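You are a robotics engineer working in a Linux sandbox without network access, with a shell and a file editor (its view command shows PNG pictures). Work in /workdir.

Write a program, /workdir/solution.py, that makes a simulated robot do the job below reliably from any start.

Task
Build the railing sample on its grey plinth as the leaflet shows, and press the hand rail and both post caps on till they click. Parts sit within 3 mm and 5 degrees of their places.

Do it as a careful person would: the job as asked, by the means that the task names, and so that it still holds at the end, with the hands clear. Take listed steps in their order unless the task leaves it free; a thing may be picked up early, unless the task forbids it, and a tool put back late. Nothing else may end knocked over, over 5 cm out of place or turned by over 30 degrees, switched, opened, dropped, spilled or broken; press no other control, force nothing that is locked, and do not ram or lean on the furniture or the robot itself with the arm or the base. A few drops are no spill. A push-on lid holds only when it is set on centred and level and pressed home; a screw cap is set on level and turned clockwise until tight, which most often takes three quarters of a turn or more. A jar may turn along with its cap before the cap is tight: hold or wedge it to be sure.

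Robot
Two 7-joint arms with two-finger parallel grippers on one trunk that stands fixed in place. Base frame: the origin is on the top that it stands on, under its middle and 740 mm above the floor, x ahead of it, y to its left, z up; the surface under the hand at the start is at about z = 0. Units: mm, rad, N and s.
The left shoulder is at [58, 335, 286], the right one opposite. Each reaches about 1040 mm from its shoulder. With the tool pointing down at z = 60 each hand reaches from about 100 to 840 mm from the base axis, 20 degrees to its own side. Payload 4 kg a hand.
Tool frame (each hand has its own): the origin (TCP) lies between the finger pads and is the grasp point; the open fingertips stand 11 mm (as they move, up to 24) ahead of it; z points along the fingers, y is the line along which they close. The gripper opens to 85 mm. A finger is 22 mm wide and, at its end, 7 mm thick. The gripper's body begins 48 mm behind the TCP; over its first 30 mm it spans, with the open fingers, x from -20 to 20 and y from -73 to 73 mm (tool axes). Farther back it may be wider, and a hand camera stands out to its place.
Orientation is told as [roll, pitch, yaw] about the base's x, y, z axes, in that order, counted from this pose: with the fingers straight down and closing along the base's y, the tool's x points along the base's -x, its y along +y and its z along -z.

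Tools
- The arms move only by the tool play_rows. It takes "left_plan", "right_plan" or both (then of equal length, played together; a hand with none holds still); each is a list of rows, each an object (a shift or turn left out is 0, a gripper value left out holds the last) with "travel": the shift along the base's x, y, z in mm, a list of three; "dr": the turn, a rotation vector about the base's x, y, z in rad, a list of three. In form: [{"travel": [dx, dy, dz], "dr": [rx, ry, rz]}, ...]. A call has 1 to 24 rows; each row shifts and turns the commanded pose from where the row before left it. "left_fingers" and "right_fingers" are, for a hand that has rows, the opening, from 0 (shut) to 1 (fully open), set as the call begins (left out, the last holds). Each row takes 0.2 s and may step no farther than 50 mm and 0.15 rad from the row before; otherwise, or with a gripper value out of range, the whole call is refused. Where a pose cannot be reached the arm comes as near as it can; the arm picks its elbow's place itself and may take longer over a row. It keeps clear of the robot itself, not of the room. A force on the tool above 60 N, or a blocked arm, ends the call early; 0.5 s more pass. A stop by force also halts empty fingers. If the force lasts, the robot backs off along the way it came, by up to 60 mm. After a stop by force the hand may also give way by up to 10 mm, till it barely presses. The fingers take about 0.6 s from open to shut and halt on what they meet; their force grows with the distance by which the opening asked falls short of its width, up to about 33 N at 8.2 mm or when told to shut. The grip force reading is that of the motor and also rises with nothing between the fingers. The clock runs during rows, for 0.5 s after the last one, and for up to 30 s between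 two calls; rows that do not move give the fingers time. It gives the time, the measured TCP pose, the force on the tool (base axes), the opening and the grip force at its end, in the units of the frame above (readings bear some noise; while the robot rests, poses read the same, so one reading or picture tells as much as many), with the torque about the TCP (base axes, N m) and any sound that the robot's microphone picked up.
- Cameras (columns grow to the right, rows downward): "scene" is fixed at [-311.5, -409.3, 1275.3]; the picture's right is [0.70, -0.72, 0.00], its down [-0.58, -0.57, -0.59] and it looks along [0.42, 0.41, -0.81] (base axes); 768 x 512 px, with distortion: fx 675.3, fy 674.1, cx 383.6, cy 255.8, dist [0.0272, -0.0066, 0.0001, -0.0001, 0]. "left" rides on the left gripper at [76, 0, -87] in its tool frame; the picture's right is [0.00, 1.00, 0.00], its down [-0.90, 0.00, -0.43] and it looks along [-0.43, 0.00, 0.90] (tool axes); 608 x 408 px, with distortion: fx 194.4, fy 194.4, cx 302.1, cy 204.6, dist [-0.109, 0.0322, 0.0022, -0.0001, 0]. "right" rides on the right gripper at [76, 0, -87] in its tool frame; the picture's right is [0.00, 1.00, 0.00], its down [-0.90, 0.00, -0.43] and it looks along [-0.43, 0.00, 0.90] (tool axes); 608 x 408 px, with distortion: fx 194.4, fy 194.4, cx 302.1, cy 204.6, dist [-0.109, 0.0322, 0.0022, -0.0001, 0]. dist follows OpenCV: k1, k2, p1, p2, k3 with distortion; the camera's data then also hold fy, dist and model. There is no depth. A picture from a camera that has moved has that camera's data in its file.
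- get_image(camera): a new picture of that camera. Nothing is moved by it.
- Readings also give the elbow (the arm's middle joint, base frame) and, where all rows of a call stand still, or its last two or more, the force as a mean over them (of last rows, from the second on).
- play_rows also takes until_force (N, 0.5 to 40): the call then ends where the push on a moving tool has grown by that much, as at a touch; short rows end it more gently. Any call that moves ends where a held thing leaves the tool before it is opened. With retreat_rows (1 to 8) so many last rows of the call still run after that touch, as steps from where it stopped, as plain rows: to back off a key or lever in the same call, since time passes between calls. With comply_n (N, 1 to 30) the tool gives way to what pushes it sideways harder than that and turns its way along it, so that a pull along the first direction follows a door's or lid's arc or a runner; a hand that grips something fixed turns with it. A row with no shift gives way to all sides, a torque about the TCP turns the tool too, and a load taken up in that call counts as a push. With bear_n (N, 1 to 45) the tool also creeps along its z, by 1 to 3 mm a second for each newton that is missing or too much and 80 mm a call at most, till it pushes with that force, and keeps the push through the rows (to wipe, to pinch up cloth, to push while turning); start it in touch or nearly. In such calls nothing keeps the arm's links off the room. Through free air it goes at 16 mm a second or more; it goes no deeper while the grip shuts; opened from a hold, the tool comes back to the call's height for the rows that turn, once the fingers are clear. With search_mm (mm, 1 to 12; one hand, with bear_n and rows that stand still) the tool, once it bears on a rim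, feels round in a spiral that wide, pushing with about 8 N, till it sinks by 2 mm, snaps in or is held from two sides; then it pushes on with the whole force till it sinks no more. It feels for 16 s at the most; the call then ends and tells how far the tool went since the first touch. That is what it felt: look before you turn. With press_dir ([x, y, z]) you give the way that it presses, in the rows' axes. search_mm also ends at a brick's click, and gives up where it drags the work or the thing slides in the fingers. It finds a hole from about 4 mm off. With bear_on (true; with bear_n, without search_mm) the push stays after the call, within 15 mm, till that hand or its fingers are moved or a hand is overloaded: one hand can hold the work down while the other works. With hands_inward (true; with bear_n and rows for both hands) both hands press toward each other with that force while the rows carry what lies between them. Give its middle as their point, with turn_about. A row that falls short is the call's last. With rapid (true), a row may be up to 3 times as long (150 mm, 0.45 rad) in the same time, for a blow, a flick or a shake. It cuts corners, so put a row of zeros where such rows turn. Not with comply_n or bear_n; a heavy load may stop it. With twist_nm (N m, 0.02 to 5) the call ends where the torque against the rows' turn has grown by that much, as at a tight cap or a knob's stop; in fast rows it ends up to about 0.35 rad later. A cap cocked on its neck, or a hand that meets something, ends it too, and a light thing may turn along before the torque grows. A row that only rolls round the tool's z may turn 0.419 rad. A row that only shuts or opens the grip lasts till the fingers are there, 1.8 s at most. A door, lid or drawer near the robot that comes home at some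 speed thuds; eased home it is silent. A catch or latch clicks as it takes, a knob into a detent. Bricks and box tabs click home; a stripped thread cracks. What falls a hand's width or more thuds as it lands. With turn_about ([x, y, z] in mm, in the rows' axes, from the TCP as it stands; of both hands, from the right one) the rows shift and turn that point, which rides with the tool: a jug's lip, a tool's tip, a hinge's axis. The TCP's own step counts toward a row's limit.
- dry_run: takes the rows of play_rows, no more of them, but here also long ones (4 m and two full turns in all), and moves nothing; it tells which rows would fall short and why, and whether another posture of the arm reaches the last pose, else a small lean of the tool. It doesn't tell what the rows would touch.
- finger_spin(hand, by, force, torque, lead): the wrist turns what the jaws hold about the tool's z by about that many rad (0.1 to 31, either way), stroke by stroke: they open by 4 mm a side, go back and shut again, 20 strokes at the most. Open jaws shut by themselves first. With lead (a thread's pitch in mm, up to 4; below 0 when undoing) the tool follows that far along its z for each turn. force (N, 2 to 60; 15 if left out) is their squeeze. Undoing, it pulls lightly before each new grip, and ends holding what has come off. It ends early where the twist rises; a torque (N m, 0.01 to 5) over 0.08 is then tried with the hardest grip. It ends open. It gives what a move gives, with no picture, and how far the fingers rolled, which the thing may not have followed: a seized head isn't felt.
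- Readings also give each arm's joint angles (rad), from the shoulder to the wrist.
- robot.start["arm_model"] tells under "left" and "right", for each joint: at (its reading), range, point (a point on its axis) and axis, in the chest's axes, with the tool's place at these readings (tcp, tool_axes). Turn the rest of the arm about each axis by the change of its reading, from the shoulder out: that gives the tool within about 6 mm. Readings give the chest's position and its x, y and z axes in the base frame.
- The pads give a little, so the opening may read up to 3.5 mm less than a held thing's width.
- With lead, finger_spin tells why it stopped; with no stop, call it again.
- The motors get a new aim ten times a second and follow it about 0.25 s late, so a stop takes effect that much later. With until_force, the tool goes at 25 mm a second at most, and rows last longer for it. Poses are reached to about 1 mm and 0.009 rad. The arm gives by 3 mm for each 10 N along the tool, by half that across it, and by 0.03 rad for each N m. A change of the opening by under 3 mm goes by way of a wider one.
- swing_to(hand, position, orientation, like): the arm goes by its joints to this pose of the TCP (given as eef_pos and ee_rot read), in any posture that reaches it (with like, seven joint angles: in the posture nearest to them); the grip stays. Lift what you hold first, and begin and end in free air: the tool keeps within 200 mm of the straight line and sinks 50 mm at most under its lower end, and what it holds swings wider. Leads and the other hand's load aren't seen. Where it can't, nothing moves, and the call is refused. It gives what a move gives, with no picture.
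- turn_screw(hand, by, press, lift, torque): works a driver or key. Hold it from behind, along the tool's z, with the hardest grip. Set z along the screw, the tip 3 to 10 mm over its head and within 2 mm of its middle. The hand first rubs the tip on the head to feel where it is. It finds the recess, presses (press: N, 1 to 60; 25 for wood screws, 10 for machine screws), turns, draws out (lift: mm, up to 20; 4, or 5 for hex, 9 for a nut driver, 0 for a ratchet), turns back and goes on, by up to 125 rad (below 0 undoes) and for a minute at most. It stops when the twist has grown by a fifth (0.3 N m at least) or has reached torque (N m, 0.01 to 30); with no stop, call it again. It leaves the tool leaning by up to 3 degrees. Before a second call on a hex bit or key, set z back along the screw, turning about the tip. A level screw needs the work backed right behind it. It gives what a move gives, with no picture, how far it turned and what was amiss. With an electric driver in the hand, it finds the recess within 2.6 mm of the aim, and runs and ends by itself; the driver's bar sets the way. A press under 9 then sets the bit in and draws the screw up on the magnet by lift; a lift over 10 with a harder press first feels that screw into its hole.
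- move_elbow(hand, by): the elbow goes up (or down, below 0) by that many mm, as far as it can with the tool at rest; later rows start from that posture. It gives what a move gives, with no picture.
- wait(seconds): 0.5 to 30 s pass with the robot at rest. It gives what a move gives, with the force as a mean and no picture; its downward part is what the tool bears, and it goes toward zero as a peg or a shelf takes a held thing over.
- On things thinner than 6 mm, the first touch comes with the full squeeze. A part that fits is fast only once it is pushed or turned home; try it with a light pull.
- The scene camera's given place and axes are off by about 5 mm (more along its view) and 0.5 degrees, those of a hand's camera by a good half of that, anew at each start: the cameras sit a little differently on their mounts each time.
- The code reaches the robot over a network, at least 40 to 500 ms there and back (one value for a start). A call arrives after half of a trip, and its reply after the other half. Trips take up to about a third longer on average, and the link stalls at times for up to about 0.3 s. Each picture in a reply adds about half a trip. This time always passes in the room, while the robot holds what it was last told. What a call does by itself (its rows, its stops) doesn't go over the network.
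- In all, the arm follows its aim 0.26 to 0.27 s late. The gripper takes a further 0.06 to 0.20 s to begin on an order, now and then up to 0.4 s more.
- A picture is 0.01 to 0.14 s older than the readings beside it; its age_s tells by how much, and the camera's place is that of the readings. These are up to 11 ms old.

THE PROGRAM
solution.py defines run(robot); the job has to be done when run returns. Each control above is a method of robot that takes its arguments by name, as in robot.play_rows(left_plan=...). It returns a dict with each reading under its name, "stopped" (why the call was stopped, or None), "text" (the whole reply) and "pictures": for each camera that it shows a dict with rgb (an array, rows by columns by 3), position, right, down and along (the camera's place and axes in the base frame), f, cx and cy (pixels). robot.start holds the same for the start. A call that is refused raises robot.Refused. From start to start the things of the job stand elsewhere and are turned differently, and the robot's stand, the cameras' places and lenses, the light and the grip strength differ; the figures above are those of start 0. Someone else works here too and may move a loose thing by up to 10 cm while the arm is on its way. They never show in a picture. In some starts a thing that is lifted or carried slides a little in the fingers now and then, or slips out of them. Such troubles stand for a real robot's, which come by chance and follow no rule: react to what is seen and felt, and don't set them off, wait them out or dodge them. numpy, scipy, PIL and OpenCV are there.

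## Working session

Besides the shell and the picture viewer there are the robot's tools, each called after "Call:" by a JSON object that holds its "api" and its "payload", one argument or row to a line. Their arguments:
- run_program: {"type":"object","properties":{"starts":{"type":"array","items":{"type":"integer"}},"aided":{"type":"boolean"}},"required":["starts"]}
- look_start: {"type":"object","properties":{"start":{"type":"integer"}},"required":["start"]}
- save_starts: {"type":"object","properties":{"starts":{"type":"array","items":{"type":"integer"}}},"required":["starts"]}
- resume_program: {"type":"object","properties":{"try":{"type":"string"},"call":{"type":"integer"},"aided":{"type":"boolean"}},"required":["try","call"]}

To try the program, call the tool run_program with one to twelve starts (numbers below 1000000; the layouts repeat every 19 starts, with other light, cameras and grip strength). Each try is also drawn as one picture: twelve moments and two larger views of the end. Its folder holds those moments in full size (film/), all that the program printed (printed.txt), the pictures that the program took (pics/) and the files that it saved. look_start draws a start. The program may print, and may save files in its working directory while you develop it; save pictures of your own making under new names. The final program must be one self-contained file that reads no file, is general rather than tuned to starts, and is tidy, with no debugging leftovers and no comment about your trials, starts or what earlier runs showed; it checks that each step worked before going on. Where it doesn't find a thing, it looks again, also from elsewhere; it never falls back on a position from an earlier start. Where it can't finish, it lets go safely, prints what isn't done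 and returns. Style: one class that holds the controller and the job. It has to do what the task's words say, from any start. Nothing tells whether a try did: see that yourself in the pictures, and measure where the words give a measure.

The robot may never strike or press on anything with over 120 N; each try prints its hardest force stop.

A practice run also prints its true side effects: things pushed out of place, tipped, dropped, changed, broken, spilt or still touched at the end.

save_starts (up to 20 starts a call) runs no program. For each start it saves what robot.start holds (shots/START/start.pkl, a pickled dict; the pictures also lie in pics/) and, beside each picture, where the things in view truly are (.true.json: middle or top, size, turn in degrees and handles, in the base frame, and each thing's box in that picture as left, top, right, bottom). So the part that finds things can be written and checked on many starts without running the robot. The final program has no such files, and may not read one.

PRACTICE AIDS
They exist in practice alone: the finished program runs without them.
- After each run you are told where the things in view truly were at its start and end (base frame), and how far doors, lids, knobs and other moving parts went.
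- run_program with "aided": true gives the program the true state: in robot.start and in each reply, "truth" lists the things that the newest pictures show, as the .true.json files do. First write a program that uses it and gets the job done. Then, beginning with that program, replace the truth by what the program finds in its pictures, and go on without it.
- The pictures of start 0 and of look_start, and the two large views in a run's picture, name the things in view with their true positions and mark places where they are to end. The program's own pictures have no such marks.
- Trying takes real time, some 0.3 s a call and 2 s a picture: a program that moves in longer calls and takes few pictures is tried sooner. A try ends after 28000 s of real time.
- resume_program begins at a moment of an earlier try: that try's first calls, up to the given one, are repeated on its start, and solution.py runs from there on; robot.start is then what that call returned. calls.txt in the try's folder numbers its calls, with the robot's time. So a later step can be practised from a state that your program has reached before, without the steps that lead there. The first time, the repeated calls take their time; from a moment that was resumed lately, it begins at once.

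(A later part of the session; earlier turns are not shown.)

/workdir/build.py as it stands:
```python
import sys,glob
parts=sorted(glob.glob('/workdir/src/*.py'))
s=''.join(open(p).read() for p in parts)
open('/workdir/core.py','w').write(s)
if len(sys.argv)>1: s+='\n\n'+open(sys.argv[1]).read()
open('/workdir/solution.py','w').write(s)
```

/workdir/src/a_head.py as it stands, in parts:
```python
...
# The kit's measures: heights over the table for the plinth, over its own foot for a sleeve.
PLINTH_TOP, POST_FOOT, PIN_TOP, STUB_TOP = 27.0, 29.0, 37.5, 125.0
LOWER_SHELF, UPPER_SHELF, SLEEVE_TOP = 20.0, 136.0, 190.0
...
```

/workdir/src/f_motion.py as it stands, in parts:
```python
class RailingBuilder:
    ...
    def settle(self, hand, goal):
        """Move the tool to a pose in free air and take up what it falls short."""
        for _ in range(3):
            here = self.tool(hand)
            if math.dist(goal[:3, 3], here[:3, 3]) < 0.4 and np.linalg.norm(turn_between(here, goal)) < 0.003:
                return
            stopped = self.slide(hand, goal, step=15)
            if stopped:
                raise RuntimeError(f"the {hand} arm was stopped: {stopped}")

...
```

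View /workdir/start0/pics/000_scene.png

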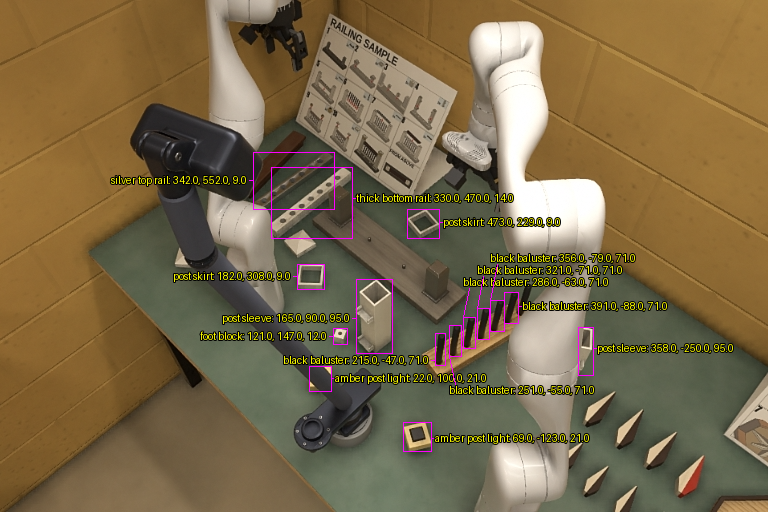

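```bash
cd /workdir && ls runs runs/008_start10 && sed -n '/PICK/,$p' runs/008_start10/log.txt | cut -c1-220 | tail -75
```

```text
runs:
002_start0
003_start3
004_start3
005_start22
005_start3
005_start41
006_start22
006_start3
007_start0
007_start10
007_start11
007_start16
007_start2
007_start6
007_start7
007_start8
008_start10

runs/008_start10:
calls.txt
film
film.png
fits.pkl
log.txt
pics
printed.txt
solution.py
state_26.pkl
state_52.pkl
state_80.pkl
   fit skirt True [-0.8 -0.6 -0.2] [-0.  -0.1  0.2] sup 0.86 gaps 0.00 seen 41
DONE skirt off seat [-0.3  0.2  1.1] [-0.1  0.   0.3] clicked False
PICK #52 skirt right [130.  245.7   0. ] pitch 0.5 open 72 cpu 43
  #53 133s play_ r right_fingers=0.8470588235294118 d=[0 0 0] n=1 -> [363.7  19.6 125. ] F [ 0.3 -0.1 -0.4] w 72.6 
  #54 146s swing r  -> [151.7 252.7 257.5] F [ 0.9 -0.8  0.2] w 72.6 
  #55 149s play_ r d=[   0.    -0.  -160.4] n=11 -> [151.2 252.   95.9] F [-0.5  0.6 -0.3] w 72.6 
  #56 150s play_ r d=[0.5 0.7 1.2] n=1 -> [152.  252.8  97.3] F [-0.4  0.  -0.6] w 72.6 
  #57 151s play_ r d=[-0.3 -0.1 -0.2] n=1 -> [151.8 252.8  97.1] F [ 0.  -0.5  0.4] w 72.6 
  #58 get_image right
   fit skirt True [0.9 0.3 0. ] [ 0. -0. -0.] sup 0.74 gaps 0.00 seen 114
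  #59 152s play_ r d=[  0.7   0.4 -35. ] n=3 -> [152.8 252.8  63.2] F [ 0.5 -0.4  0.2] w 72.6 
  #60 153s play_ r d=[-0.3  0.4 -1.1] n=1 -> [151.5 253.5  61.6] F [0.5 0.7 0. ] w 72.6 
  #61 154s play_ r d=[ 1.  -0.3  0.5] n=1 -> [152.9 252.7  62. ] F [ 0.2  0.3 -0.6] w 72.6 
  #62 156s play_ r until_force=6 d=[ -0.4   0.5 -34.9] n=7 -> [152.8 254.6  26. ] F [ 0.2 -1.3 -0.1] w 72.6 
  #63 157s play_ r d=[-0.3 -1.4  1.1] n=1 -> [152.3 253.7  27.4] F [-0.2 -0.4  0. ] w 72.6 
  #64 158s play_ r d=[ 0.2 -0.5 -0.3] n=1 -> [153.1 253.   27.4] F [ 0.8 -0.4  0.3] w 72.6 
  #65 158s play_ r d=[-0.6  0.2 -0.3] n=1 -> [151.5 253.   27.3] F [ 0.8 -0.4 -0.7] w 72.6 
  #66 160s play_ r right_fingers=0.0 d=[0 0 0] n=1 -> [152.5 252.7  28.3] F [-0.1  0.4  3. ] w 56.0 
  #67 162s play_ r d=[ 0.  0. 30.] n=4 -> [152.6 253.   57.2] F [-0.3  0.7 -0.6] w 56.0 
  #68 164s play_ r d=[ -0.1  -0.3 201.1] n=9 -> [152.4 252.4 257.9] F [ 0.3  0.5 -1. ] w 56.0 
SET #68 skirt [386.9 320.1  27. ] open 72
  #69 169s swing r  -> [387.1 296.3 171.4] F [ 0.1  0.7 -0.3] w 56.0 
  #70 get_image right
   fit skirt True [-0.7  0.4  0.5] [-0.1  0.8  0.4] sup 0.74 gaps 0.00 seen 117
   fit plinth True [ 0.1 -0.3 -0.1] [ 0.   0.  -0.2] sup 0.83 gaps 0.00 seen 46
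  #71 170s play_ r d=[  0.7   0.3 -13. ] n=1 -> [387.8 297.4 158.7] F [-0.4 -0.4 -0.2] w 56.0 
  #72 171s play_ r d=[-0.  -0.8 -0.3] n=1 -> [387.3 296.5 157.5] F [ 0.3  0.2 -0.2] w 56.0 
  #73 172s play_ r d=[0.5 0.1 0.9] n=1 -> [388.3 296.  158.4] F [-0.8  1.5 -0.2] w 56.0 
  #74 174s play_ r until_force=8 d=[ -0.6   0.6 -17. ] n=9 -> [386.5 296.8 141.1] F [ 0.4  0.  -0.8] w 56.0 
  #75 178s play_ r until_force=8 d=[  1.2  -0.  -63.7] n=13 -> [388.3 296.9  77.9] F [ 0.2 -0.8 -0.2] w 56.0 
  #76 181s play_ r until_force=8 d=[ -0.7  -0.1 -30.5] n=16 -> [388.  296.7  58.2] F [-1.5 -1.1  0.6] w 56.0 stopped in row 15 (right hand): the force on the tool changed by as mu
  #77 184s play_ r until_force=15 d=[  0.   0. -15.] n=11 -> [387.8 296.5  56. ] F [-0.4 -0.8  0.2] w 56.0 stopped in row 9 (right hand): the force on the tool changed by as muc
  #78 185s play_ r right_fingers=0.8470588235294118 d=[0 0 0] n=1 -> [388.6 296.3  56. ] F [-0.7 -0.6  0.2] w 72.1 
  #79 187s play_ r d=[ 0.  0. 90.] n=8 -> [389.  297.4 146.1] F [ 0.3 -0.4  0.3] w 72.1 
  #80 get_image right
   fit skirt True [-0.8  0.9 -0.9] [0.  0.1 0.3] sup 0.81 gaps 0.00 seen 34
DONE skirt off seat [-0.5  0.9 -0.4] [-0.2 -0.1  0.5] clicked False
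PICK #80 block right [187.9 163.8  -0. ] pitch 0.0 open 38 cpu 44
  #81 189s play_ r right_fingers=0.4470588235294118 d=[0 0 0] n=1 -> [388.6 297.2 145.9] F [-0.5  0.  -0.1] w 38.2 
  #82 190s swing r  -> [390.  296.4 204.3] F [-0.3 -0.2  0.5] w 38.2 
  #83 192s swing r  -> [187.5 163.5 102. ] F [ 0.4 -1.1 -0.5] w 38.2 
  #84 get_image right
   fit block True [ 0.6 -0.4 -0. ] [-0.  -0.   0.3] sup 0.96 gaps 0.00 seen 33
  #85 194s play_ r d=[  1.2   0.4 -34.7] n=3 -> [189.3 164.3  66.8] F [-0.1  0.4  0.2] w 38.2 
  #86 195s play_ r d=[-0.6 -0.4  0.5] n=1 -> [188.5 163.5  67.7] F [-0.5 -0.4 -0.6] w 38.2 
  #87 196s play_ r d=[ 0.2  0.4 -0.4] n=1 -> [188.3 163.2  67.5] F [ 0.1 -0.3 -0.1] w 38.2 
  #88 198s play_ r until_force=6 d=[  0.4   0.7 -35.2] n=8 -> [188.7 164.7  32.4] F [ 0.  -0.1  0.4] w 38.2 
  #89 199s play_ r d=[-0.  -0.8 -0.1] n=1 -> [187.9 163.9  32.6] F [-0.5  0.3  0.5] w 38.2 
  #90 200s play_ r d=[ 0.8  0.  -0.3] n=1 -> [189.7 164.4  33.4] F [ 0.1  0.4 -0.1] w 38.2 
  #91 200s play_ r d=[-1.  -0.5 -1.1] n=1 -> [187.7 162.9  31.4] F [-0.1 -1.  -0.6] w 38.2 
  #92 202s play_ r right_fingers=0.0 d=[0 0 0] n=1 -> [187.7 163.   30.5] F [ 0.   1.1 -0.4] w 21.9 
  #93 203s play_ r d=[ 0.  0. 30.] n=4 -> [188.1 163.7  61.2] F [ 0.  -0.5 -1.2] w 21.9 
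  #94 204s play_ r d=[-0.4 -0.7 39.3] n=2 -> [188.7 163.1 100.1] F [-0.7  0.6 -0.3] w 21.9 
SET #94 block [387.  114.6  26.7] open 38
  #95 206s swing r  -> [387.4 114.4  85.7] F [-0.5  0.6 -0.2] w 0.0 
  #96 get_image right
   fit block False [0. 0. 0.] [0. 0. 0.] sup 0.20 gaps 0.00 seen 23
   fit plinth True [-0.6 -0.3 -0.2] [ 0. -0. -0.] sup 0.75 gaps 0.00 seen 84
  #97 208s play_ r d=[ -0.   -0.5 -13.2] n=1 -> [387.4 114.8  86.3] F [-0.2 -0.5  0.1] w 0.0 stopped in row 1 (right hand): the held thing left the tool; the comma
Traceback (most recent call last):
  File "solution.py", line 1226, in run
    try: b.build()
         ~~~~~~~^^
  File "solution.py", line 1173, in build
    self.set_on(hand, plan.put, plan.put.yaw - plan.pick.yaw)
    ~~~~~~~~~~~^^^^^^^^^^^^^^^^^^^^^^^^^^^^^^^^^^^^^^^^^^^^^^
  File "solution.py", line 1217, in set_on
    r=super().set_on(hand,put,twist); log('DONE',t.kind,'off seat',rel(put.seat.host.pose@put.seat.offset@pose(yaw=twist),t.pose),'clicked',self.clicked); return r
  File "solution.py", line 1133, in set_on
    self.settle(hand, goal(pose(UP * (seat.travel + 5))) @ inverse(self.in_hand))
    ~~~~~~~~~~~^^^^^^^^^^^^^^^^^^^^^^^^^^^^^^^^^^^^^^^^^^^^^^^^^^^^^^^^^^^^^^^^^^
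  File "solution.py", line 767, in settle
    raise RuntimeError(f"the {hand} arm was stopped: {stopped}")
RuntimeError: the right arm was stopped: stopped in row 1 (right hand): the held thing left the tool; the commanded pose is now the measured one
```

```bash
cd /workdir && sed -i 's/PLINTH_TOP, POST_FOOT, PIN_TOP, STUB_TOP = 27.0, 29.0, 37.5, 125.0/PLINTH_TOP, POST_FOOT, PIN_TOP, STUB_TOP = 28.0, 30.0, 38.0, 125.5/' src/a_head.py && sed -i 's/here\[:3, 3\]) < 0.4 and np.linalg.norm(turn_between(here, goal)) < 0.003/here[:3, 3]) < 0.8 and np.linalg.norm(turn_between(here, goal)) < 0.006/' src/f_motion.py && python build.py x_dev.py && python -c "import solution"
```

```text
(no output)
```

Call:
{"api": "run_program", "payload": {
  "starts": [0,2,6,7]
}}

```text
start 0: the program ran to its end; ended at 245 s after 59 calls; force stops 0; side effects: rail skirt1 is still touched; picture: runs/009_start0/film.png
truly, at the start (base frame, mm): post skirt middle [182.0, 308.0, 9.0], turned 42.0 degrees; post sleeve middle [165.0, 90.0, 95.0], turned 176.0 degrees; foot block middle [115.0, 452.0, 12.0], turned 115.0 degrees; amber post light middle [69.0, -123.0, 21.0], turned 148.0 degrees; post skirt middle [473.0, 229.0, 9.0], turned -13.0 degrees; post sleeve middle [358.0, -250.0, 95.0], turned -148.0 degrees; foot block middle [121.0, 147.0, 12.0], turned 117.0 degrees; amber post light middle [22.0, 100.0, 21.0], turned 137.0 degrees; thick bottom rail middle [330.0, 470.0, 14.0], turned 2.0 degrees; silver top rail middle [342.0, 552.0, 9.0], turned 0.0 degrees; black baluster middle [215.0, -47.0, 71.0], turned -103.0 degrees; black baluster middle [251.0, -55.0, 71.0], turned -103.0 degrees; black baluster middle [286.0, -63.0, 71.0], turned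 -103.0 degrees; black baluster middle [321.0, -71.0, 71.0], turned -103.0 degrees; black baluster middle [356.0, -79.0, 71.0], turned -103.0 degrees; black baluster middle [391.0, -88.0, 71.0], turned -103.0 degrees
truly, at the end (base frame, mm): post skirt middle [182.0, 308.0, 9.0], turned 42.0 degrees; post sleeve middle [165.0, 90.0, 95.0], turned 176.0 degrees; foot block middle [115.0, 452.0, 12.0], turned 115.0 degrees; amber post light middle [69.0, -123.0, 21.0], turned 148.0 degrees; post skirt middle [444.0, 251.0, 9.0], turned -12.0 degrees; post sleeve middle [358.0, -250.0, 95.0], turned -148.0 degrees; foot block middle [121.0, 147.0, 12.0], turned 117.0 degrees; amber post light middle [22.0, 100.0, 21.0], turned 137.0 degrees; thick bottom rail middle [330.0, 470.0, 14.0], turned 2.0 degrees; silver top rail middle [342.0, 552.0, 9.0], turned 0.0 degrees; black baluster middle [215.0, -47.0, 71.0], turned -103.0 degrees; black baluster middle [251.0, -55.0, 71.0], turned -103.0 degrees; black baluster middle [286.0, -63.0, 71.0], turned -103.0 degrees; black baluster middle [321.0, -71.0, 71.0], turned -103.0 degrees; black baluster middle [356.0, -79.0, 71.0], turned -103.0 degrees; black baluster middle [391.0, -88.0, 71.0], turned -103.0 degrees
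ERR the fingers did not close on the skirt
built 0 cpu 75

start 2: the program ran to its end; ended at 296 s after 155 calls; force stops 0; side effects: none; picture: runs/009_start2/film.png
truly, at the start (base frame, mm): post skirt middle [238.0, 204.0, 9.0], turned -97.0 degrees; post sleeve middle [86.0, -205.0, 95.0], turned -108.0 degrees; foot block middle [223.0, -14.0, 12.0], turned 117.0 degrees; amber post light middle [507.0, -166.0, 21.0], turned -79.0 degrees; post skirt middle [274.0, -130.0, 9.0], turned 51.0 degrees; post sleeve middle [603.0, -109.0, 95.0], turned -96.0 degrees; foot block middle [196.0, 138.0, 12.0], turned -6.0 degrees; amber post light middle [258.0, 85.0, 21.0], turned 96.0 degrees; thick bottom rail middle [392.0, 336.0, 14.0], turned 4.0 degrees; silver top rail middle [407.0, 388.0, 9.0], turned 0.0 degrees; black baluster middle [235.0, -286.0, 71.0], turned -96.0 degrees; black baluster middle [271.0, -290.0, 71.0], turned -96.0 degrees; black baluster middle [306.0, -293.0, 71.0], turned -96.0 degrees; black baluster middle [342.0, -297.0, 71.0], turned -96.0 degrees; black baluster middle [378.0, -300.0, 71.0], turned -96.0 degrees; black baluster middle [414.0, -304.0, 71.0], turned -96.0 degrees
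truly, at the end (base frame, mm): post skirt middle [387.0, -79.0, 37.0], turned -180.0 degrees; post sleeve middle [86.0, -205.0, 95.0], turned -108.0 degrees; foot block middle [387.0, 16.0, 40.0], turned 90.0 degrees; amber post light middle [507.0, -166.0, 21.0], turned -79.0 degrees; post skirt middle [387.0, 220.0, 37.0], turned 91.0 degrees; post sleeve middle [387.0, -73.0, 127.0], turned 90.0 degrees; foot block middle [386.0, 126.0, 40.0], turned 0.0 degrees; amber post light middle [258.0, 85.0, 21.0], turned 96.0 degrees; thick bottom rail middle [392.0, 336.0, 14.0], turned 4.0 degrees; silver top rail middle [407.0, 388.0, 9.0], turned 0.0 degrees; black baluster middle [235.0, -286.0, 71.0], turned -96.0 degrees; black baluster middle [271.0, -290.0, 71.0], turned -96.0 degrees; black baluster middle [306.0, -293.0, 71.0], turned -96.0 degrees; black baluster middle [342.0, -297.0, 71.0], turned -96.0 degrees; black baluster middle [378.0, -300.0, 71.0], turned -96.0 degrees; black baluster middle [414.0, -304.0, 71.0], turned -96.0 degrees
ERR it found no way there; nothing moved
built 5 cpu 52

start 6: the program ran to its end; ended at 102 s after 30 calls; force stops 0; side effects: none; picture: runs/009_start6/film.png
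truly, at the start (base frame, mm): post skirt middle [161.0, 331.0, 9.0], turned -115.0 degrees; post sleeve middle [541.0, 185.0, 95.0], turned 163.0 degrees; foot block middle [92.0, 476.0, 12.0], turned 57.0 degrees; amber post light middle [210.0, 225.0, 21.0], turned 56.0 degrees; post skirt middle [147.0, 107.0, 9.0], turned -137.0 degrees; post sleeve middle [522.0, 421.0, 95.0], turned -160.0 degrees; foot block middle [228.0, 136.0, 12.0], turned -92.0 degrees; amber post light middle [268.0, 397.0, 21.0], turned -155.0 degrees; thick bottom rail middle [335.0, 717.0, 14.0], turned 6.0 degrees; silver top rail middle [397.0, 792.0, 9.0], turned -1.0 degrees; black baluster middle [406.0, 99.0, 71.0], turned -100.0 degrees; black baluster middle [441.0, 93.0, 71.0], turned -100.0 degrees; black baluster middle [477.0, 87.0, 71.0], turned -100.0 degrees; black baluster middle [512.0, 80.0, 71.0], turned -100.0 degrees; black baluster middle [548.0, 74.0, 71.0], turned -100.0 degrees; black baluster middle [583.0, 67.0, 71.0], turned -100.0 degrees
truly, at the end (base frame, mm): post skirt middle [161.0, 331.0, 9.0], turned -115.0 degrees; post sleeve middle [541.0, 185.0, 95.0], turned 163.0 degrees; foot block middle [92.0, 476.0, 12.0], turned 57.0 degrees; amber post light middle [210.0, 225.0, 21.0], turned 56.0 degrees; post skirt middle [147.0, 107.0, 9.0], turned -137.0 degrees; post sleeve middle [522.0, 421.0, 95.0], turned -160.0 degrees; foot block middle [228.0, 136.0, 12.0], turned -92.0 degrees; amber post light middle [268.0, 397.0, 21.0], turned -155.0 degrees; thick bottom rail middle [335.0, 717.0, 14.0], turned 6.0 degrees; silver top rail middle [397.0, 792.0, 9.0], turned -1.0 degrees; black baluster middle [406.0, 99.0, 71.0], turned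 -100.0 degrees; black baluster middle [441.0, 93.0, 71.0], turned -100.0 degrees; black baluster middle [477.0, 87.0, 71.0], turned -100.0 degrees; black baluster middle [512.0, 80.0, 71.0], turned -100.0 degrees; black baluster middle [548.0, 74.0, 71.0], turned -100.0 degrees; black baluster middle [583.0, 67.0, 71.0], turned -100.0 degrees
ERR the skirt is not where it was
built 0 cpu 43

start 7: the program ran to its end; ended at 345 s after 189 calls; force stops 0; side effects: rail bottom is still touched; picture: runs/009_start7/film.png
truly, at the start (base frame, mm): post skirt middle [258.0, 113.0, 9.0], turned -80.0 degrees; post sleeve middle [607.0, -251.0, 95.0], turned 164.0 degrees; foot block middle [517.0, -133.0, 12.0], turned -71.0 degrees; amber post light middle [241.0, -70.0, 21.0], turned 180.0 degrees; post skirt middle [503.0, -22.0, 9.0], turned -21.0 degrees; post sleeve middle [635.0, -392.0, 95.0], turned -21.0 degrees; foot block middle [256.0, -225.0, 12.0], turned -118.0 degrees; amber post light middle [186.0, -215.0, 21.0], turned -168.0 degrees; thick bottom rail middle [383.0, 220.0, 14.0], turned 8.0 degrees; silver top rail middle [390.0, 323.0, 9.0], turned 0.0 degrees; black baluster middle [267.0, -379.0, 71.0], turned -88.0 degrees; black baluster middle [303.0, -377.0, 71.0], turned -88.0 degrees; black baluster middle [339.0, -376.0, 71.0], turned -88.0 degrees; black baluster middle [375.0, -374.0, 71.0], turned -88.0 degrees; black baluster middle [411.0, -373.0, 71.0], turned -88.0 degrees; black baluster middle [447.0, -371.0, 71.0], turned -88.0 degrees
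truly, at the end (base frame, mm): post skirt middle [381.0, -181.0, 37.0], turned 180.0 degrees; post sleeve middle [386.0, 113.0, 127.0], turned -91.0 degrees; foot block middle [383.0, -86.0, 40.0], turned -90.0 degrees; amber post light middle [241.0, -70.0, 21.0], turned 180.0 degrees; post skirt middle [386.0, 120.0, 37.0], turned -1.0 degrees; post sleeve middle [382.0, -173.0, 141.0], turned 91.0 degrees; foot block middle [385.0, 24.0, 40.0], turned -90.0 degrees; amber post light middle [186.0, -215.0, 21.0], turned -168.0 degrees; thick bottom rail middle [394.0, -30.0, 90.0], turned -81.0 degrees; silver top rail middle [390.0, 323.0, 9.0], turned 0.0 degrees; black baluster middle [267.0, -379.0, 71.0], turned -88.0 degrees; black baluster middle [303.0, -377.0, 71.0], turned -88.0 degrees; black baluster middle [339.0, -376.0, 71.0], turned -88.0 degrees; black baluster middle [375.0, -374.0, 71.0], turned -88.0 degrees; black baluster middle [411.0, -373.0, 71.0], turned -88.0 degrees; black baluster middle [447.0, -371.0, 71.0], turned -88.0 degrees
ERR the bottom rail met something on its way in
built 6 cpu 50
```

```bash
cd /workdir; sed -n '/PICK/,$p' runs/009_start0/log.txt | cut -c1-200 | head -24; echo; sed -n '/PICK/,$p' runs/009_start6/log.txt | cut -c1-200 | head -8; echo; tail -32 runs/009_start2/log.txt | cut -c1-200 | head -18; grep -c . runs/009_start0/log.txt; grep swing runs/009_start0/log.txt | cut -c1-70 | head -40
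```

```text
PICK #48 skirt right [472.9 229.1   0. ] pitch 0.5 open 72 cpu 75
  #49 229s play_ r right_fingers=0.8470588235294118 d=[0 0 0] n=1 -> [284.1 -51.5 329.8] F [0.1 0.1 0.5] w 72.1 
  #50 232s swing r  -> [450.6 234.5  97.2] F [-0.5  0.6 -0.1] w 72.1 
  #51 get_image right
   fit skirt True [-0.5  0.5  0. ] [-0.  -0.   0.1] sup 0.69 gaps 0.00 seen 119
  #52 235s play_ r d=[ -0.6  -0.6 -35.1] n=3 -> [450.8 233.7  61.2] F [ 1.  -0.3  0.1] w 72.1 
  #53 236s play_ r d=[-0.8  0.2  0.9] n=1 -> [449.  233.8  62.9] F [ 0.2 -0.1  0.1] w 72.5 
  #54 237s play_ r d=[ 1.   0.1 -0.8] n=1 -> [450.2 233.9  61.9] F [-0.8 -0.1 -0.1] w 71.9 
  #55 240s play_ r until_force=6 d=[ -0.2   0.  -34.8] n=7 -> [451.9 236.4  31.6] F [ 0.4 -1.7  5.7] w 73.0 
  #56 241s play_ r d=[-1.9 -2.5 -4.5] n=1 -> [450.6 235.2  30.9] F [0.1 0.4 7.7] w 73.4 
  #57 242s play_ r d=[-0.6 -1.3 -3.8] n=1 -> [449.9 235.2  29.9] F [ 0.7  0.7 10.9] w 73.5 
  #58 243s play_ r d=[ 0.1 -1.3 -2.8] n=1 -> [449.6 235.1  29.5] F [ 0.3  3.1 14.4] w 73.9 
  #59 245s play_ r right_fingers=0.0 d=[0 0 0] n=1 -> [449.  232.3  26.9] F [-1.3 -0.4 14.5] w 27.5 
Traceback (most recent call last):
  File "solution.py", line 1226, in run
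    try: b.build()
         ~~~~~~~^^
  File "solution.py", line 1172, in build
    self.pick_up(hand, plan.pick)
    ~~~~~~~~~~~~^^^^^^^^^^^^^^^^^
  File "solution.py", line 1214, in pick_up
    return super().pick_up(hand,pick)
           ~~~~~~~~~~~~~~~^^^^^^^^^^^
  File "solution.py", line 1095, in pick_up

PICK #26 skirt right [147.1 106.8  -0. ] pitch 0.5 open 72 cpu 41
  #27 91s play_ r right_fingers=0.8470588235294118 d=[0 0 0] n=1 -> [ 145.6 -638.8  399.9] F [ 0.7 -0.7 -0.5] w 72.1 
  #28 98s swing r  -> [ 288.3 -255.6  400.2] F [ 0.8 -0.3 -0.7] w 72.1 
  #29 101s swing r  -> [162.6  90.   97.1] F [-0.1  1.4 -0.5] w 72.1 
  #30 get_image right
   fit skirt False [0. 0. 0.] [0. 0. 0.] sup 0.56 gaps 0.28 seen 110
Traceback (most recent call last):
  File "solution.py", line 1226, in run

    self.pick_up(hand, plan.pick)
    ~~~~~~~~~~~~^^^^^^^^^^^^^^^^^
  File "solution.py", line 1214, in pick_up
    return super().pick_up(hand,pick)
           ~~~~~~~~~~~~~~~^^^^^^^^^^^
  File "solution.py", line 1085, in pick_up
    self.approach(hand, pick.tools[0])
    ~~~~~~~~~~~~~^^^^^^^^^^^^^^^^^^^^^
  File "solution.py", line 1076, in approach
    self.travel(hand, angles)
    ~~~~~~~~~~~^^^^^^^^^^^^^^
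  File "solution.py", line 856, in travel
    stopped = self.swing(hand, angles)
  File "solution.py", line 778, in swing
    return self.call("swing_to", hand=hand, position=tool[:3, 3].tolist(),
           ~~~~~~~~~^^^^^^^^^^^^^^^^^^^^^^^^^^^^^^^^^^^^^^^^^^^^^^^^^^^^^^
                     orientation=Rotation.from_matrix(tool[:3, :3] @ DOWN_AXES).as_euler("xyz").tolist(),
                     ^^^^^^^^^^^^^^^^^^^^^^^^^^^^^^^^^^^^^^^^^^^^^^^^^^^^^^^^^^^^^^^^^^^^^^^^^^^^^^^^^^^^
75
  #3 8s swing r  -> [ 394.  -549.4  400.6] F [-0.6  0.7  0. ] w 85.4 
  #4 11s swing r  -> [ 145.3 -638.3  400.1] F [-0.1 -0.2 -0.7] w 85.4 
  #5 24s swing l  -> [238.  211.1 330.5] F [ 0.2  0.4 -0.5] w 85.3 
  #7 29s swing l  -> [161.9 440.9 330.3] F [-1.  -0.3  0.4] w 85.3 
  #9 32s swing l  -> [123.5 605.2 329.9] F [-0.5 -0.9  0.3] w 85.3 
  #11 42s swing l  -> [469.8 528.4 329.8] F [-0.2 -0.8 -0.5] w 85.3 
  #13 45s swing l  -> [431.6 307.9 330.1] F [-0.7  0.3 -0.1] w 85.3 
  #15 48s swing l  -> [404.1 106.8 329.7] F [-0.8 -0.7  0.1] w 85.3 
  #17 55s swing l  -> [113.7 522.9 450.1] F [ 0.3 -0.6  0.1] w 85.3 
  #18 61s swing r  -> [ 237.7 -151.3  330.4] F [-0.4 -0.1 -0.5] w 85.4
  #20 66s swing r  -> [ 200.  -391.5  330.5] F [0.  0.3 0.3] w 85.4 
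  #22 77s swing r  -> [ 432.1 -248.5  329.8] F [0.3 0.  0.2] w 85.4 
  #24 81s swing r  -> [403.9 -46.4 330.2] F [ 0.1 -0.2 -0.1] w 85.4 
  #26 116s swing r  -> [ 379.2 -571.3  400.4] F [ 0.1 -0.5  0.8] w 85.
  #27 119s swing r  -> [ 144.9 -637.9  400.1] F [ 0.5 -0.5  0. ] w 85.
  #28 127s swing l  -> [158.4 206.6 329.7] F [-0.1  0.6  0.2] w 85.3 
  #30 133s swing l  -> [119.8 446.1 329.9] F [0.5 0.9 0.4] w 85.3 
  #32 140s swing l  -> [ 54.  562.  330.1] F [-0.7  0.2  0.2] w 85.3 
  #34 149s swing l  -> [387.9 533.5 329.9] F [ 0.8  0.5 -0.6] w 85.3 
  #36 153s swing l  -> [311.5 304.3 329.8] F [-0.3 -1.1  0.6] w 85.3 
  #38 157s swing l  -> [283.7 101.8 330. ] F [-0.1  0.2  0.4] w 85.3 
  #40 164s swing l  -> [113.5 522.8 449.9] F [-0.2 -0.6 -0.1] w 85.3 
  #41 172s swing r  -> [ 157.9 -156.2  329.6] F [ 0.1 -1.4  0.3] w 85.
  #43 179s swing r  -> [ 185.7 -358.   329.8] F [ 1.5 -0.7  0.7] w 85.
  #45 193s swing r  -> [ 312.4 -254.   329.8] F [ 0.1  0.3 -0.6] w 85.
  #47 196s swing r  -> [283.9 -51.1 329.9] F [ 0.6 -0.1  0.3] w 85.4 
  #50 232s swing r  -> [450.6 234.5  97.2] F [-0.5  0.6 -0.1] w 72.1 
```

```bash
cd /workdir && awk '/PICK.*sleeve/{f=1} f' runs/009_start7/log.txt | cut -c1-190 | sed 's/stopped in row \([0-9]*\) (right hand): the force on the tool.*/TOUCH \1/; s/play_ //' | grep -v '^  File\|^    ' | head -100
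```

```text
PICK #124 sleeve right [ 613.3 -253.3    0. ] pitch 0.0 open 60 cpu 46
  #125 234s r right_fingers=0.7058823529411765 d=[0 0 0] n=1 -> [ 145.3 -638.3  399.8] F [0.6 0.  0.3] w 59.9 
  #126 238s swing r  -> [ 613.5 -253.1  250. ] F [-0.1  0.1  0.7] w 59.9 
  #127 get_image right
   fit sleeve True [ 0.5 -0.5  0. ] [0.  0.  0.4] sup 0.95 gaps 0.00 seen 77
  #128 239s r d=[ -0.5   0.4 -34.6] n=3 -> [ 612.3 -252.4  216. ] F [ 0.7 -0.6  0.8] w 59.9 
  #129 240s r d=[ 0.7 -0.3 -0.6] n=1 -> [ 612.9 -253.6  215.2] F [0.6 0.1 0.7] w 59.9 
  #130 241s r d=[0.1 0.9 0.2] n=1 -> [ 613.2 -252.   215.3] F [ 0.   0.6 -0.3] w 59.9 
  #131 243s r until_force=6 d=[ -0.2  -0.7 -34.9] n=7 -> [ 613.2 -253.1  180.3] F [-0.4  0.1  0.7] w 59.9 
  #132 244s r d=[-0.2  0.4  0.1] n=1 -> [ 612.8 -252.9  180.3] F [-0.7  0.9 -0.3] w 59.9 
  #133 245s r d=[0.2 0.2 0.1] n=1 -> [ 613.1 -252.7  180.7] F [-0.6  0.1 -0.4] w 59.9 
  #134 246s r right_fingers=0.0 d=[0 0 0] n=1 -> [ 613.3 -252.6  180.7] F [0.  0.6 0.5] w 43.8 
  #135 248s r d=[ 0.  0. 30.] n=4 -> [ 612.6 -252.1  210.8] F [-0.1  0.3 -2.3] w 43.8 
  #136 249s r d=[ 0.7 -0.5 39.9] n=2 -> [ 613.3 -252.7  251.2] F [ 0.5 -1.  -1.9] w 43.8 
SET #136 sleeve [386.1 119.7  30. ] open 60
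  #137 250s swing r  -> [ 593.4 -246.5  280.4] F [-0.4  0.2 -1.3] w 43.8 
  #138 254s swing r  -> [386.8 119.8 324.4] F [ 0.2 -0.5 -1.7] w 43.8 
  #139 get_image right
   fit sleeve True [-0.2 -0.1  0.1] [ 0.2  0.6 -0.2] sup 0.87 gaps 0.00 seen 81
   fit plinth True [-0.6  0.2 -0.1] [-0.1 -0.   0.2] sup 0.74 gaps 0.00 seen 112
  #140 255s r d=[ -0.9  -1.2 -13.3] n=1 -> [385.3 117.7 311.2] F [-0.1 -1.2 -1.4] w 43.8 
  #141 256s r d=[ 0.6  0.9 -0.1] n=1 -> [386.  118.4 310.6] F [-0.2 -0.1 -2.3] w 43.8 
  #142 259s r until_force=8 d=[ -0.1   0.2 -16.5] n=9 -> [386.9 118.6 294.9] F [-0.1 -0.6 -1.8] w 43.8 
  #143 262s r until_force=8 d=[ -1.1   0.2 -62.3] n=13 -> [385.9 118.7 232.5] F [ 2.3  2.  -3. ] w 43.8 
  #144 266s r until_force=8 d=[ -0.2   0.1 -29.9] n=15 -> [386.  118.9 212.8] F [ 3.   0.7 -1.2] w 43.8 TOUCH 14
  #145 268s r until_force=15 d=[  0.   0. -15.] n=11 -> [385.9 119.4 212.6] F [ 2.5  0.  -0.3] w 43.8 TOUCH 9
  #146 269s r right_fingers=0.7058823529411765 d=[0 0 0] n=1 -> [385.3 119.6 212.4] F [-0.3  0.8  0. ] w 60.3 
  #147 271s r d=[ 0.  0. 70.] n=6 -> [384.1 119.7 282.5] F [-0.5 -0.5  0. ] w 60.3 
  #148 get_image right
   fit sleeve True [-0.5 -1.1  0.2] [-0.1  0.3  0. ] sup 0.91 gaps 0.00 seen 76
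DONE sleeve off seat [-0.7 -0.6  2.2] [ 0.   0.2 -0.1] clicked False
PICK #148 sleeve right [ 628.4 -390.     0. ] pitch 0.0 open 60 cpu 47
  #149 272s r right_fingers=0.7058823529411765 d=[0 0 0] n=1 -> [384.3 119.7 281.4] F [ 0.1  0.4 -0.7] w 60.3 
  #150 276s swing r  -> [ 628.1 -390.3  250.3] F [-0.2 -0.4 -0.3] w 60.3 
  #151 get_image right
   fit sleeve True [-0.6  0.4  0. ] [-0.  -0.  -0.3] sup 0.97 gaps 0.00 seen 77
  #152 277s r d=[ -0.2   0.9 -34.9] n=3 -> [ 627.9 -388.7  214.6] F [-0.2 -0.6  0.1] w 60.3 
  #153 278s r d=[ 0.  -0.7  0.8] n=1 -> [ 628.7 -389.4  216. ] F [ 0.2 -0.3 -0.1] w 60.3 
  #154 279s r d=[-0.8  0.  -0.6] n=1 -> [ 627.1 -389.5  215.9] F [ 0.5  0.5 -0.3] w 60.3 
  #155 282s r until_force=6 d=[  0.8   0.1 -35.5] n=8 -> [ 628.  -390.   179.9] F [-0.2  0.5  0. ] w 60.3 
  #156 283s r right_fingers=0.0 d=[0 0 0] n=1 -> [ 628.7 -390.   180.7] F [ 1.1  0.4 -0.7] w 44.2 
  #157 285s r d=[ 0.  0. 30.] n=4 -> [ 628.4 -390.7  210.8] F [-0.5 -0.3 -1.4] w 44.2 
  #158 286s r d=[ 0.3  0.7 39.9] n=2 -> [ 627.9 -389.2  249.6] F [-1.1  0.2 -2.7] w 44.2 
SET #158 sleeve [ 385.7 -180.3   29.5] open 60
  #159 291s swing r  -> [ 387.  -181.4  323.1] F [ 0.  -0.5 -0.8] w 44.2 
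  #160 get_image right
   fit sleeve True [0.  0.8 0.4] [-0.1 -0.4 -0.2] sup 0.92 gaps 0.00 seen 78
   fit plinth True [ 1.   0.  -0.1] [-0.   0.  -0.2] sup 0.66 gaps 0.00 seen 79
  #161 292s r d=[ -0.8   1.1 -12.6] n=1 -> [ 386.1 -180.5  310.5] F [ 0.2  0.4 -2. ] w 44.2 
  #162 295s r until_force=8 d=[  0.1   0.2 -17. ] n=9 -> [ 386.5 -180.2  293.7] F [ 1.2 -0.2 -1.8] w 44.2 
  #163 298s r until_force=8 d=[ -0.4   0.  -61.7] n=13 -> [ 386.6 -180.   232.9] F [ 0.3 -0.8 -1. ] w 44.2 
  #164 300s r until_force=8 d=[ -0.6  -0.1 -30.9] n=16 -> [ 386.6 -180.5  226.6] F [ 1.1 -0.2 -1.4] w 44.2 TOUCH 7
  #165 302s r until_force=15 d=[  0.   0. -15.] n=10 -> [ 386.5 -180.2  226.4] F [ 0.2 -0.9  0.6] w 44.2 TOUCH 6
  #166 303s r right_fingers=0.7058823529411765 d=[0 0 0] n=1 -> [ 386.  -179.5  226.4] F [-0.3 -0.8 -0.1] w 60.6 
  #167 305s r d=[ 0.  0. 70.] n=6 -> [ 386.4 -181.   296.7] F [-1.6 -0.6 -0.4] w 60.6 
  #168 get_image right
   fit sleeve True [-0.8  0.7 -0.3] [-0.2  0.6  0.4] sup 0.73 gaps 0.00 seen 77
DONE sleeve off seat [-0.8  0.5 16.1] [-0.2  0.6  0.5] clicked False
PICK #168 bottom rail right [382.3 219.9   0. ] pitch 0.0 open 44 cpu 48
  #169 307s r right_fingers=0.5176470588235295 d=[0 0 0] n=1 -> [ 386.3 -181.   296.2] F [0.1 0.1 0.9] w 44.4 
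  #170 311s swing r  -> [261.7  15.1 400.1] F [0.8 0.3 0.1] w 44.4 
  #171 314s swing r  -> [382.2 220.3 221. ] F [-0.2  0.3 -0.3] w 44.4 
  #172 316s r d=[   0.1   -0.4 -120. ] n=8 -> [381.4 219.1 101. ] F [0.1 0.4 1.6] w 44.4 
  #173 317s r d=[0.9 0.8 0. ] n=1 -> [382.7 220.2 100.2] F [0.6 0.1 0.7] w 44.4 
  #174 318s r d=[-0.4 -0.3  0.8] n=1 -> [382.7 220.2 101.6] F [ 0.  -0.5  0. ] w 44.4 
  #175 get_image right
   fit bottom rail True [ 0.3 -1.   0. ] [ 0. -0.  0.] sup 0.91 gaps 0.00 seen 133
  #176 320s r d=[  0.   -1.2 -35.6] n=3 -> [383.2 218.9  65.9] F [-0.4 -0.6 -0.5] w 44.4 
  #177 322s r until_force=6 d=[ -0.5   0.1 -34.9] n=7 -> [381.7 218.8  30.4] F [1.  0.1 0.6] w 44.4 
  #178 323s r d=[1.  0.2 0.6] n=1 -> [383.5 219.1  31.8] F [0.1 0.8 0. ] w 44.4 
  #179 323s r d=[-0.8 -0.1 -0.8] n=1 -> [381.8 219.5  30.9] F [ 0.1  0.3 -0.1] w 44.4 
  #180 324s r d=[ 0.9 -0.5  0.1] n=1 -> [383.3 218.8  30.8] F [0.8 0.2 0.4] w 44.4 
  #181 326s r right_fingers=0.0 d=[0 0 0] n=1 -> [383.4 218.9  31. ] F [0.2 0.2 1.5] w 28.0 
  #182 328s r d=[ 0.  0. 30.] n=4 -> [382.6 218.5  61. ] F [ 0.5  0.  -2.4] w 28.0 
  #183 330s r d=[  0.8   0.4 160. ] n=7 -> [383.6 219.6 221.8] F [-1.   0.6 -2.9] w 28.0 
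SET #183 bottom rail [385.7 -29.9  49.6] open 44
  #184 333s swing r  -> [326.5 -32.5 400.2] F [ 0.4  0.4 -2.5] w 28.0 
  #185 335s swing r  -> [385.8 -30.9 275. ] F [ 0.6  0.5 -2.1] w 28.0 
  #186 336s r d=[  0.6   0.1 -19.4] n=2 -> [386.1 -30.9 255.9] F [ 0.2  0.1 -2.3] w 28.0 
  #187 get_image right
   fit bottom rail True [ 0.8 -0.4 -0.8] [ 0.6 -0.7 -0.1] sup 0.62 gaps 0.00 seen 75
   fit plinth True [-0.2 -0.2 -0. ] [-0.  -0.   0.1] sup 0.84 gaps 0.00 seen 37
  #188 343s r until_force=10 d=[   0.1    0.1 -150.4] n=24 -> [386.3 -31.4 104.7] F [ 0.3 -0.3 -2.1] w 28.0 
  #189 345s r until_force=10 d=[-0.3  0.6  0.8] n=7 -> [393.9 -28.7 107.2] F [ 2.4 -0.8 -1.6] w 29.6 TOUCH 7
Traceback (most recent call last):
RuntimeError: the bottom rail met something on its way in
```

```bash
cd /workdir && cat mont.py; ls runs/009_start0/pics | tail -3; ls runs/009_start6/pics | tail -3; ls runs/009_start0/film; python - <<'E'
import cv2,glob,numpy as np
a=sorted(glob.glob('runs/009_start0/pics/*right.png'))[-1]; b=sorted(glob.glob('runs/009_start6/pics/*right.png'))[-1]
f=sorted(glob.glob('runs/009_start0/film/*'))
print(a,b)
ims=[cv2.imread(a),cv2.imread(b)]
cv2.imwrite('v/m.png',np.hstack(ims))
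E
```

```text
import sys,cv2,numpy as np
def mont(ims,cols,out,scale=1):
    ims=[cv2.resize(i,None,fx=scale,fy=scale,interpolation=cv2.INTER_CUBIC if scale>1 else cv2.INTER_AREA) for i in ims]
    h=max(i.shape[0] for i in ims); w=max(i.shape[1] for i in ims)
    rows=(len(ims)+cols-1)//cols
    M=np.zeros((rows*h,cols*w,3),np.uint8)
    for k,i in enumerate(ims): M[k//cols*h:k//cols*h+i.shape[0],k%cols*w:k%cols*w+i.shape[1]]=i
    cv2.imwrite(out,M)
if __name__=='__main__':
    mont([cv2.imread(f) for f in sys.argv[3:]],int(sys.argv[1]),'/workdir/v/m.png',float(sys.argv[2]))
064_right.png
068_right.json
068_right.png
031_left.png
040_right.json
040_right.png
00_0s.png
01_24s.png
02_29s.png
03_48s.png
04_61s.png
05_78s.png
06_116s.png
07_134s.png
08_164s.png
09_193s.png
10_229s.png
11_245s.png
runs/009_start0/pics/068_right.png runs/009_start6/pics/040_right.png
```

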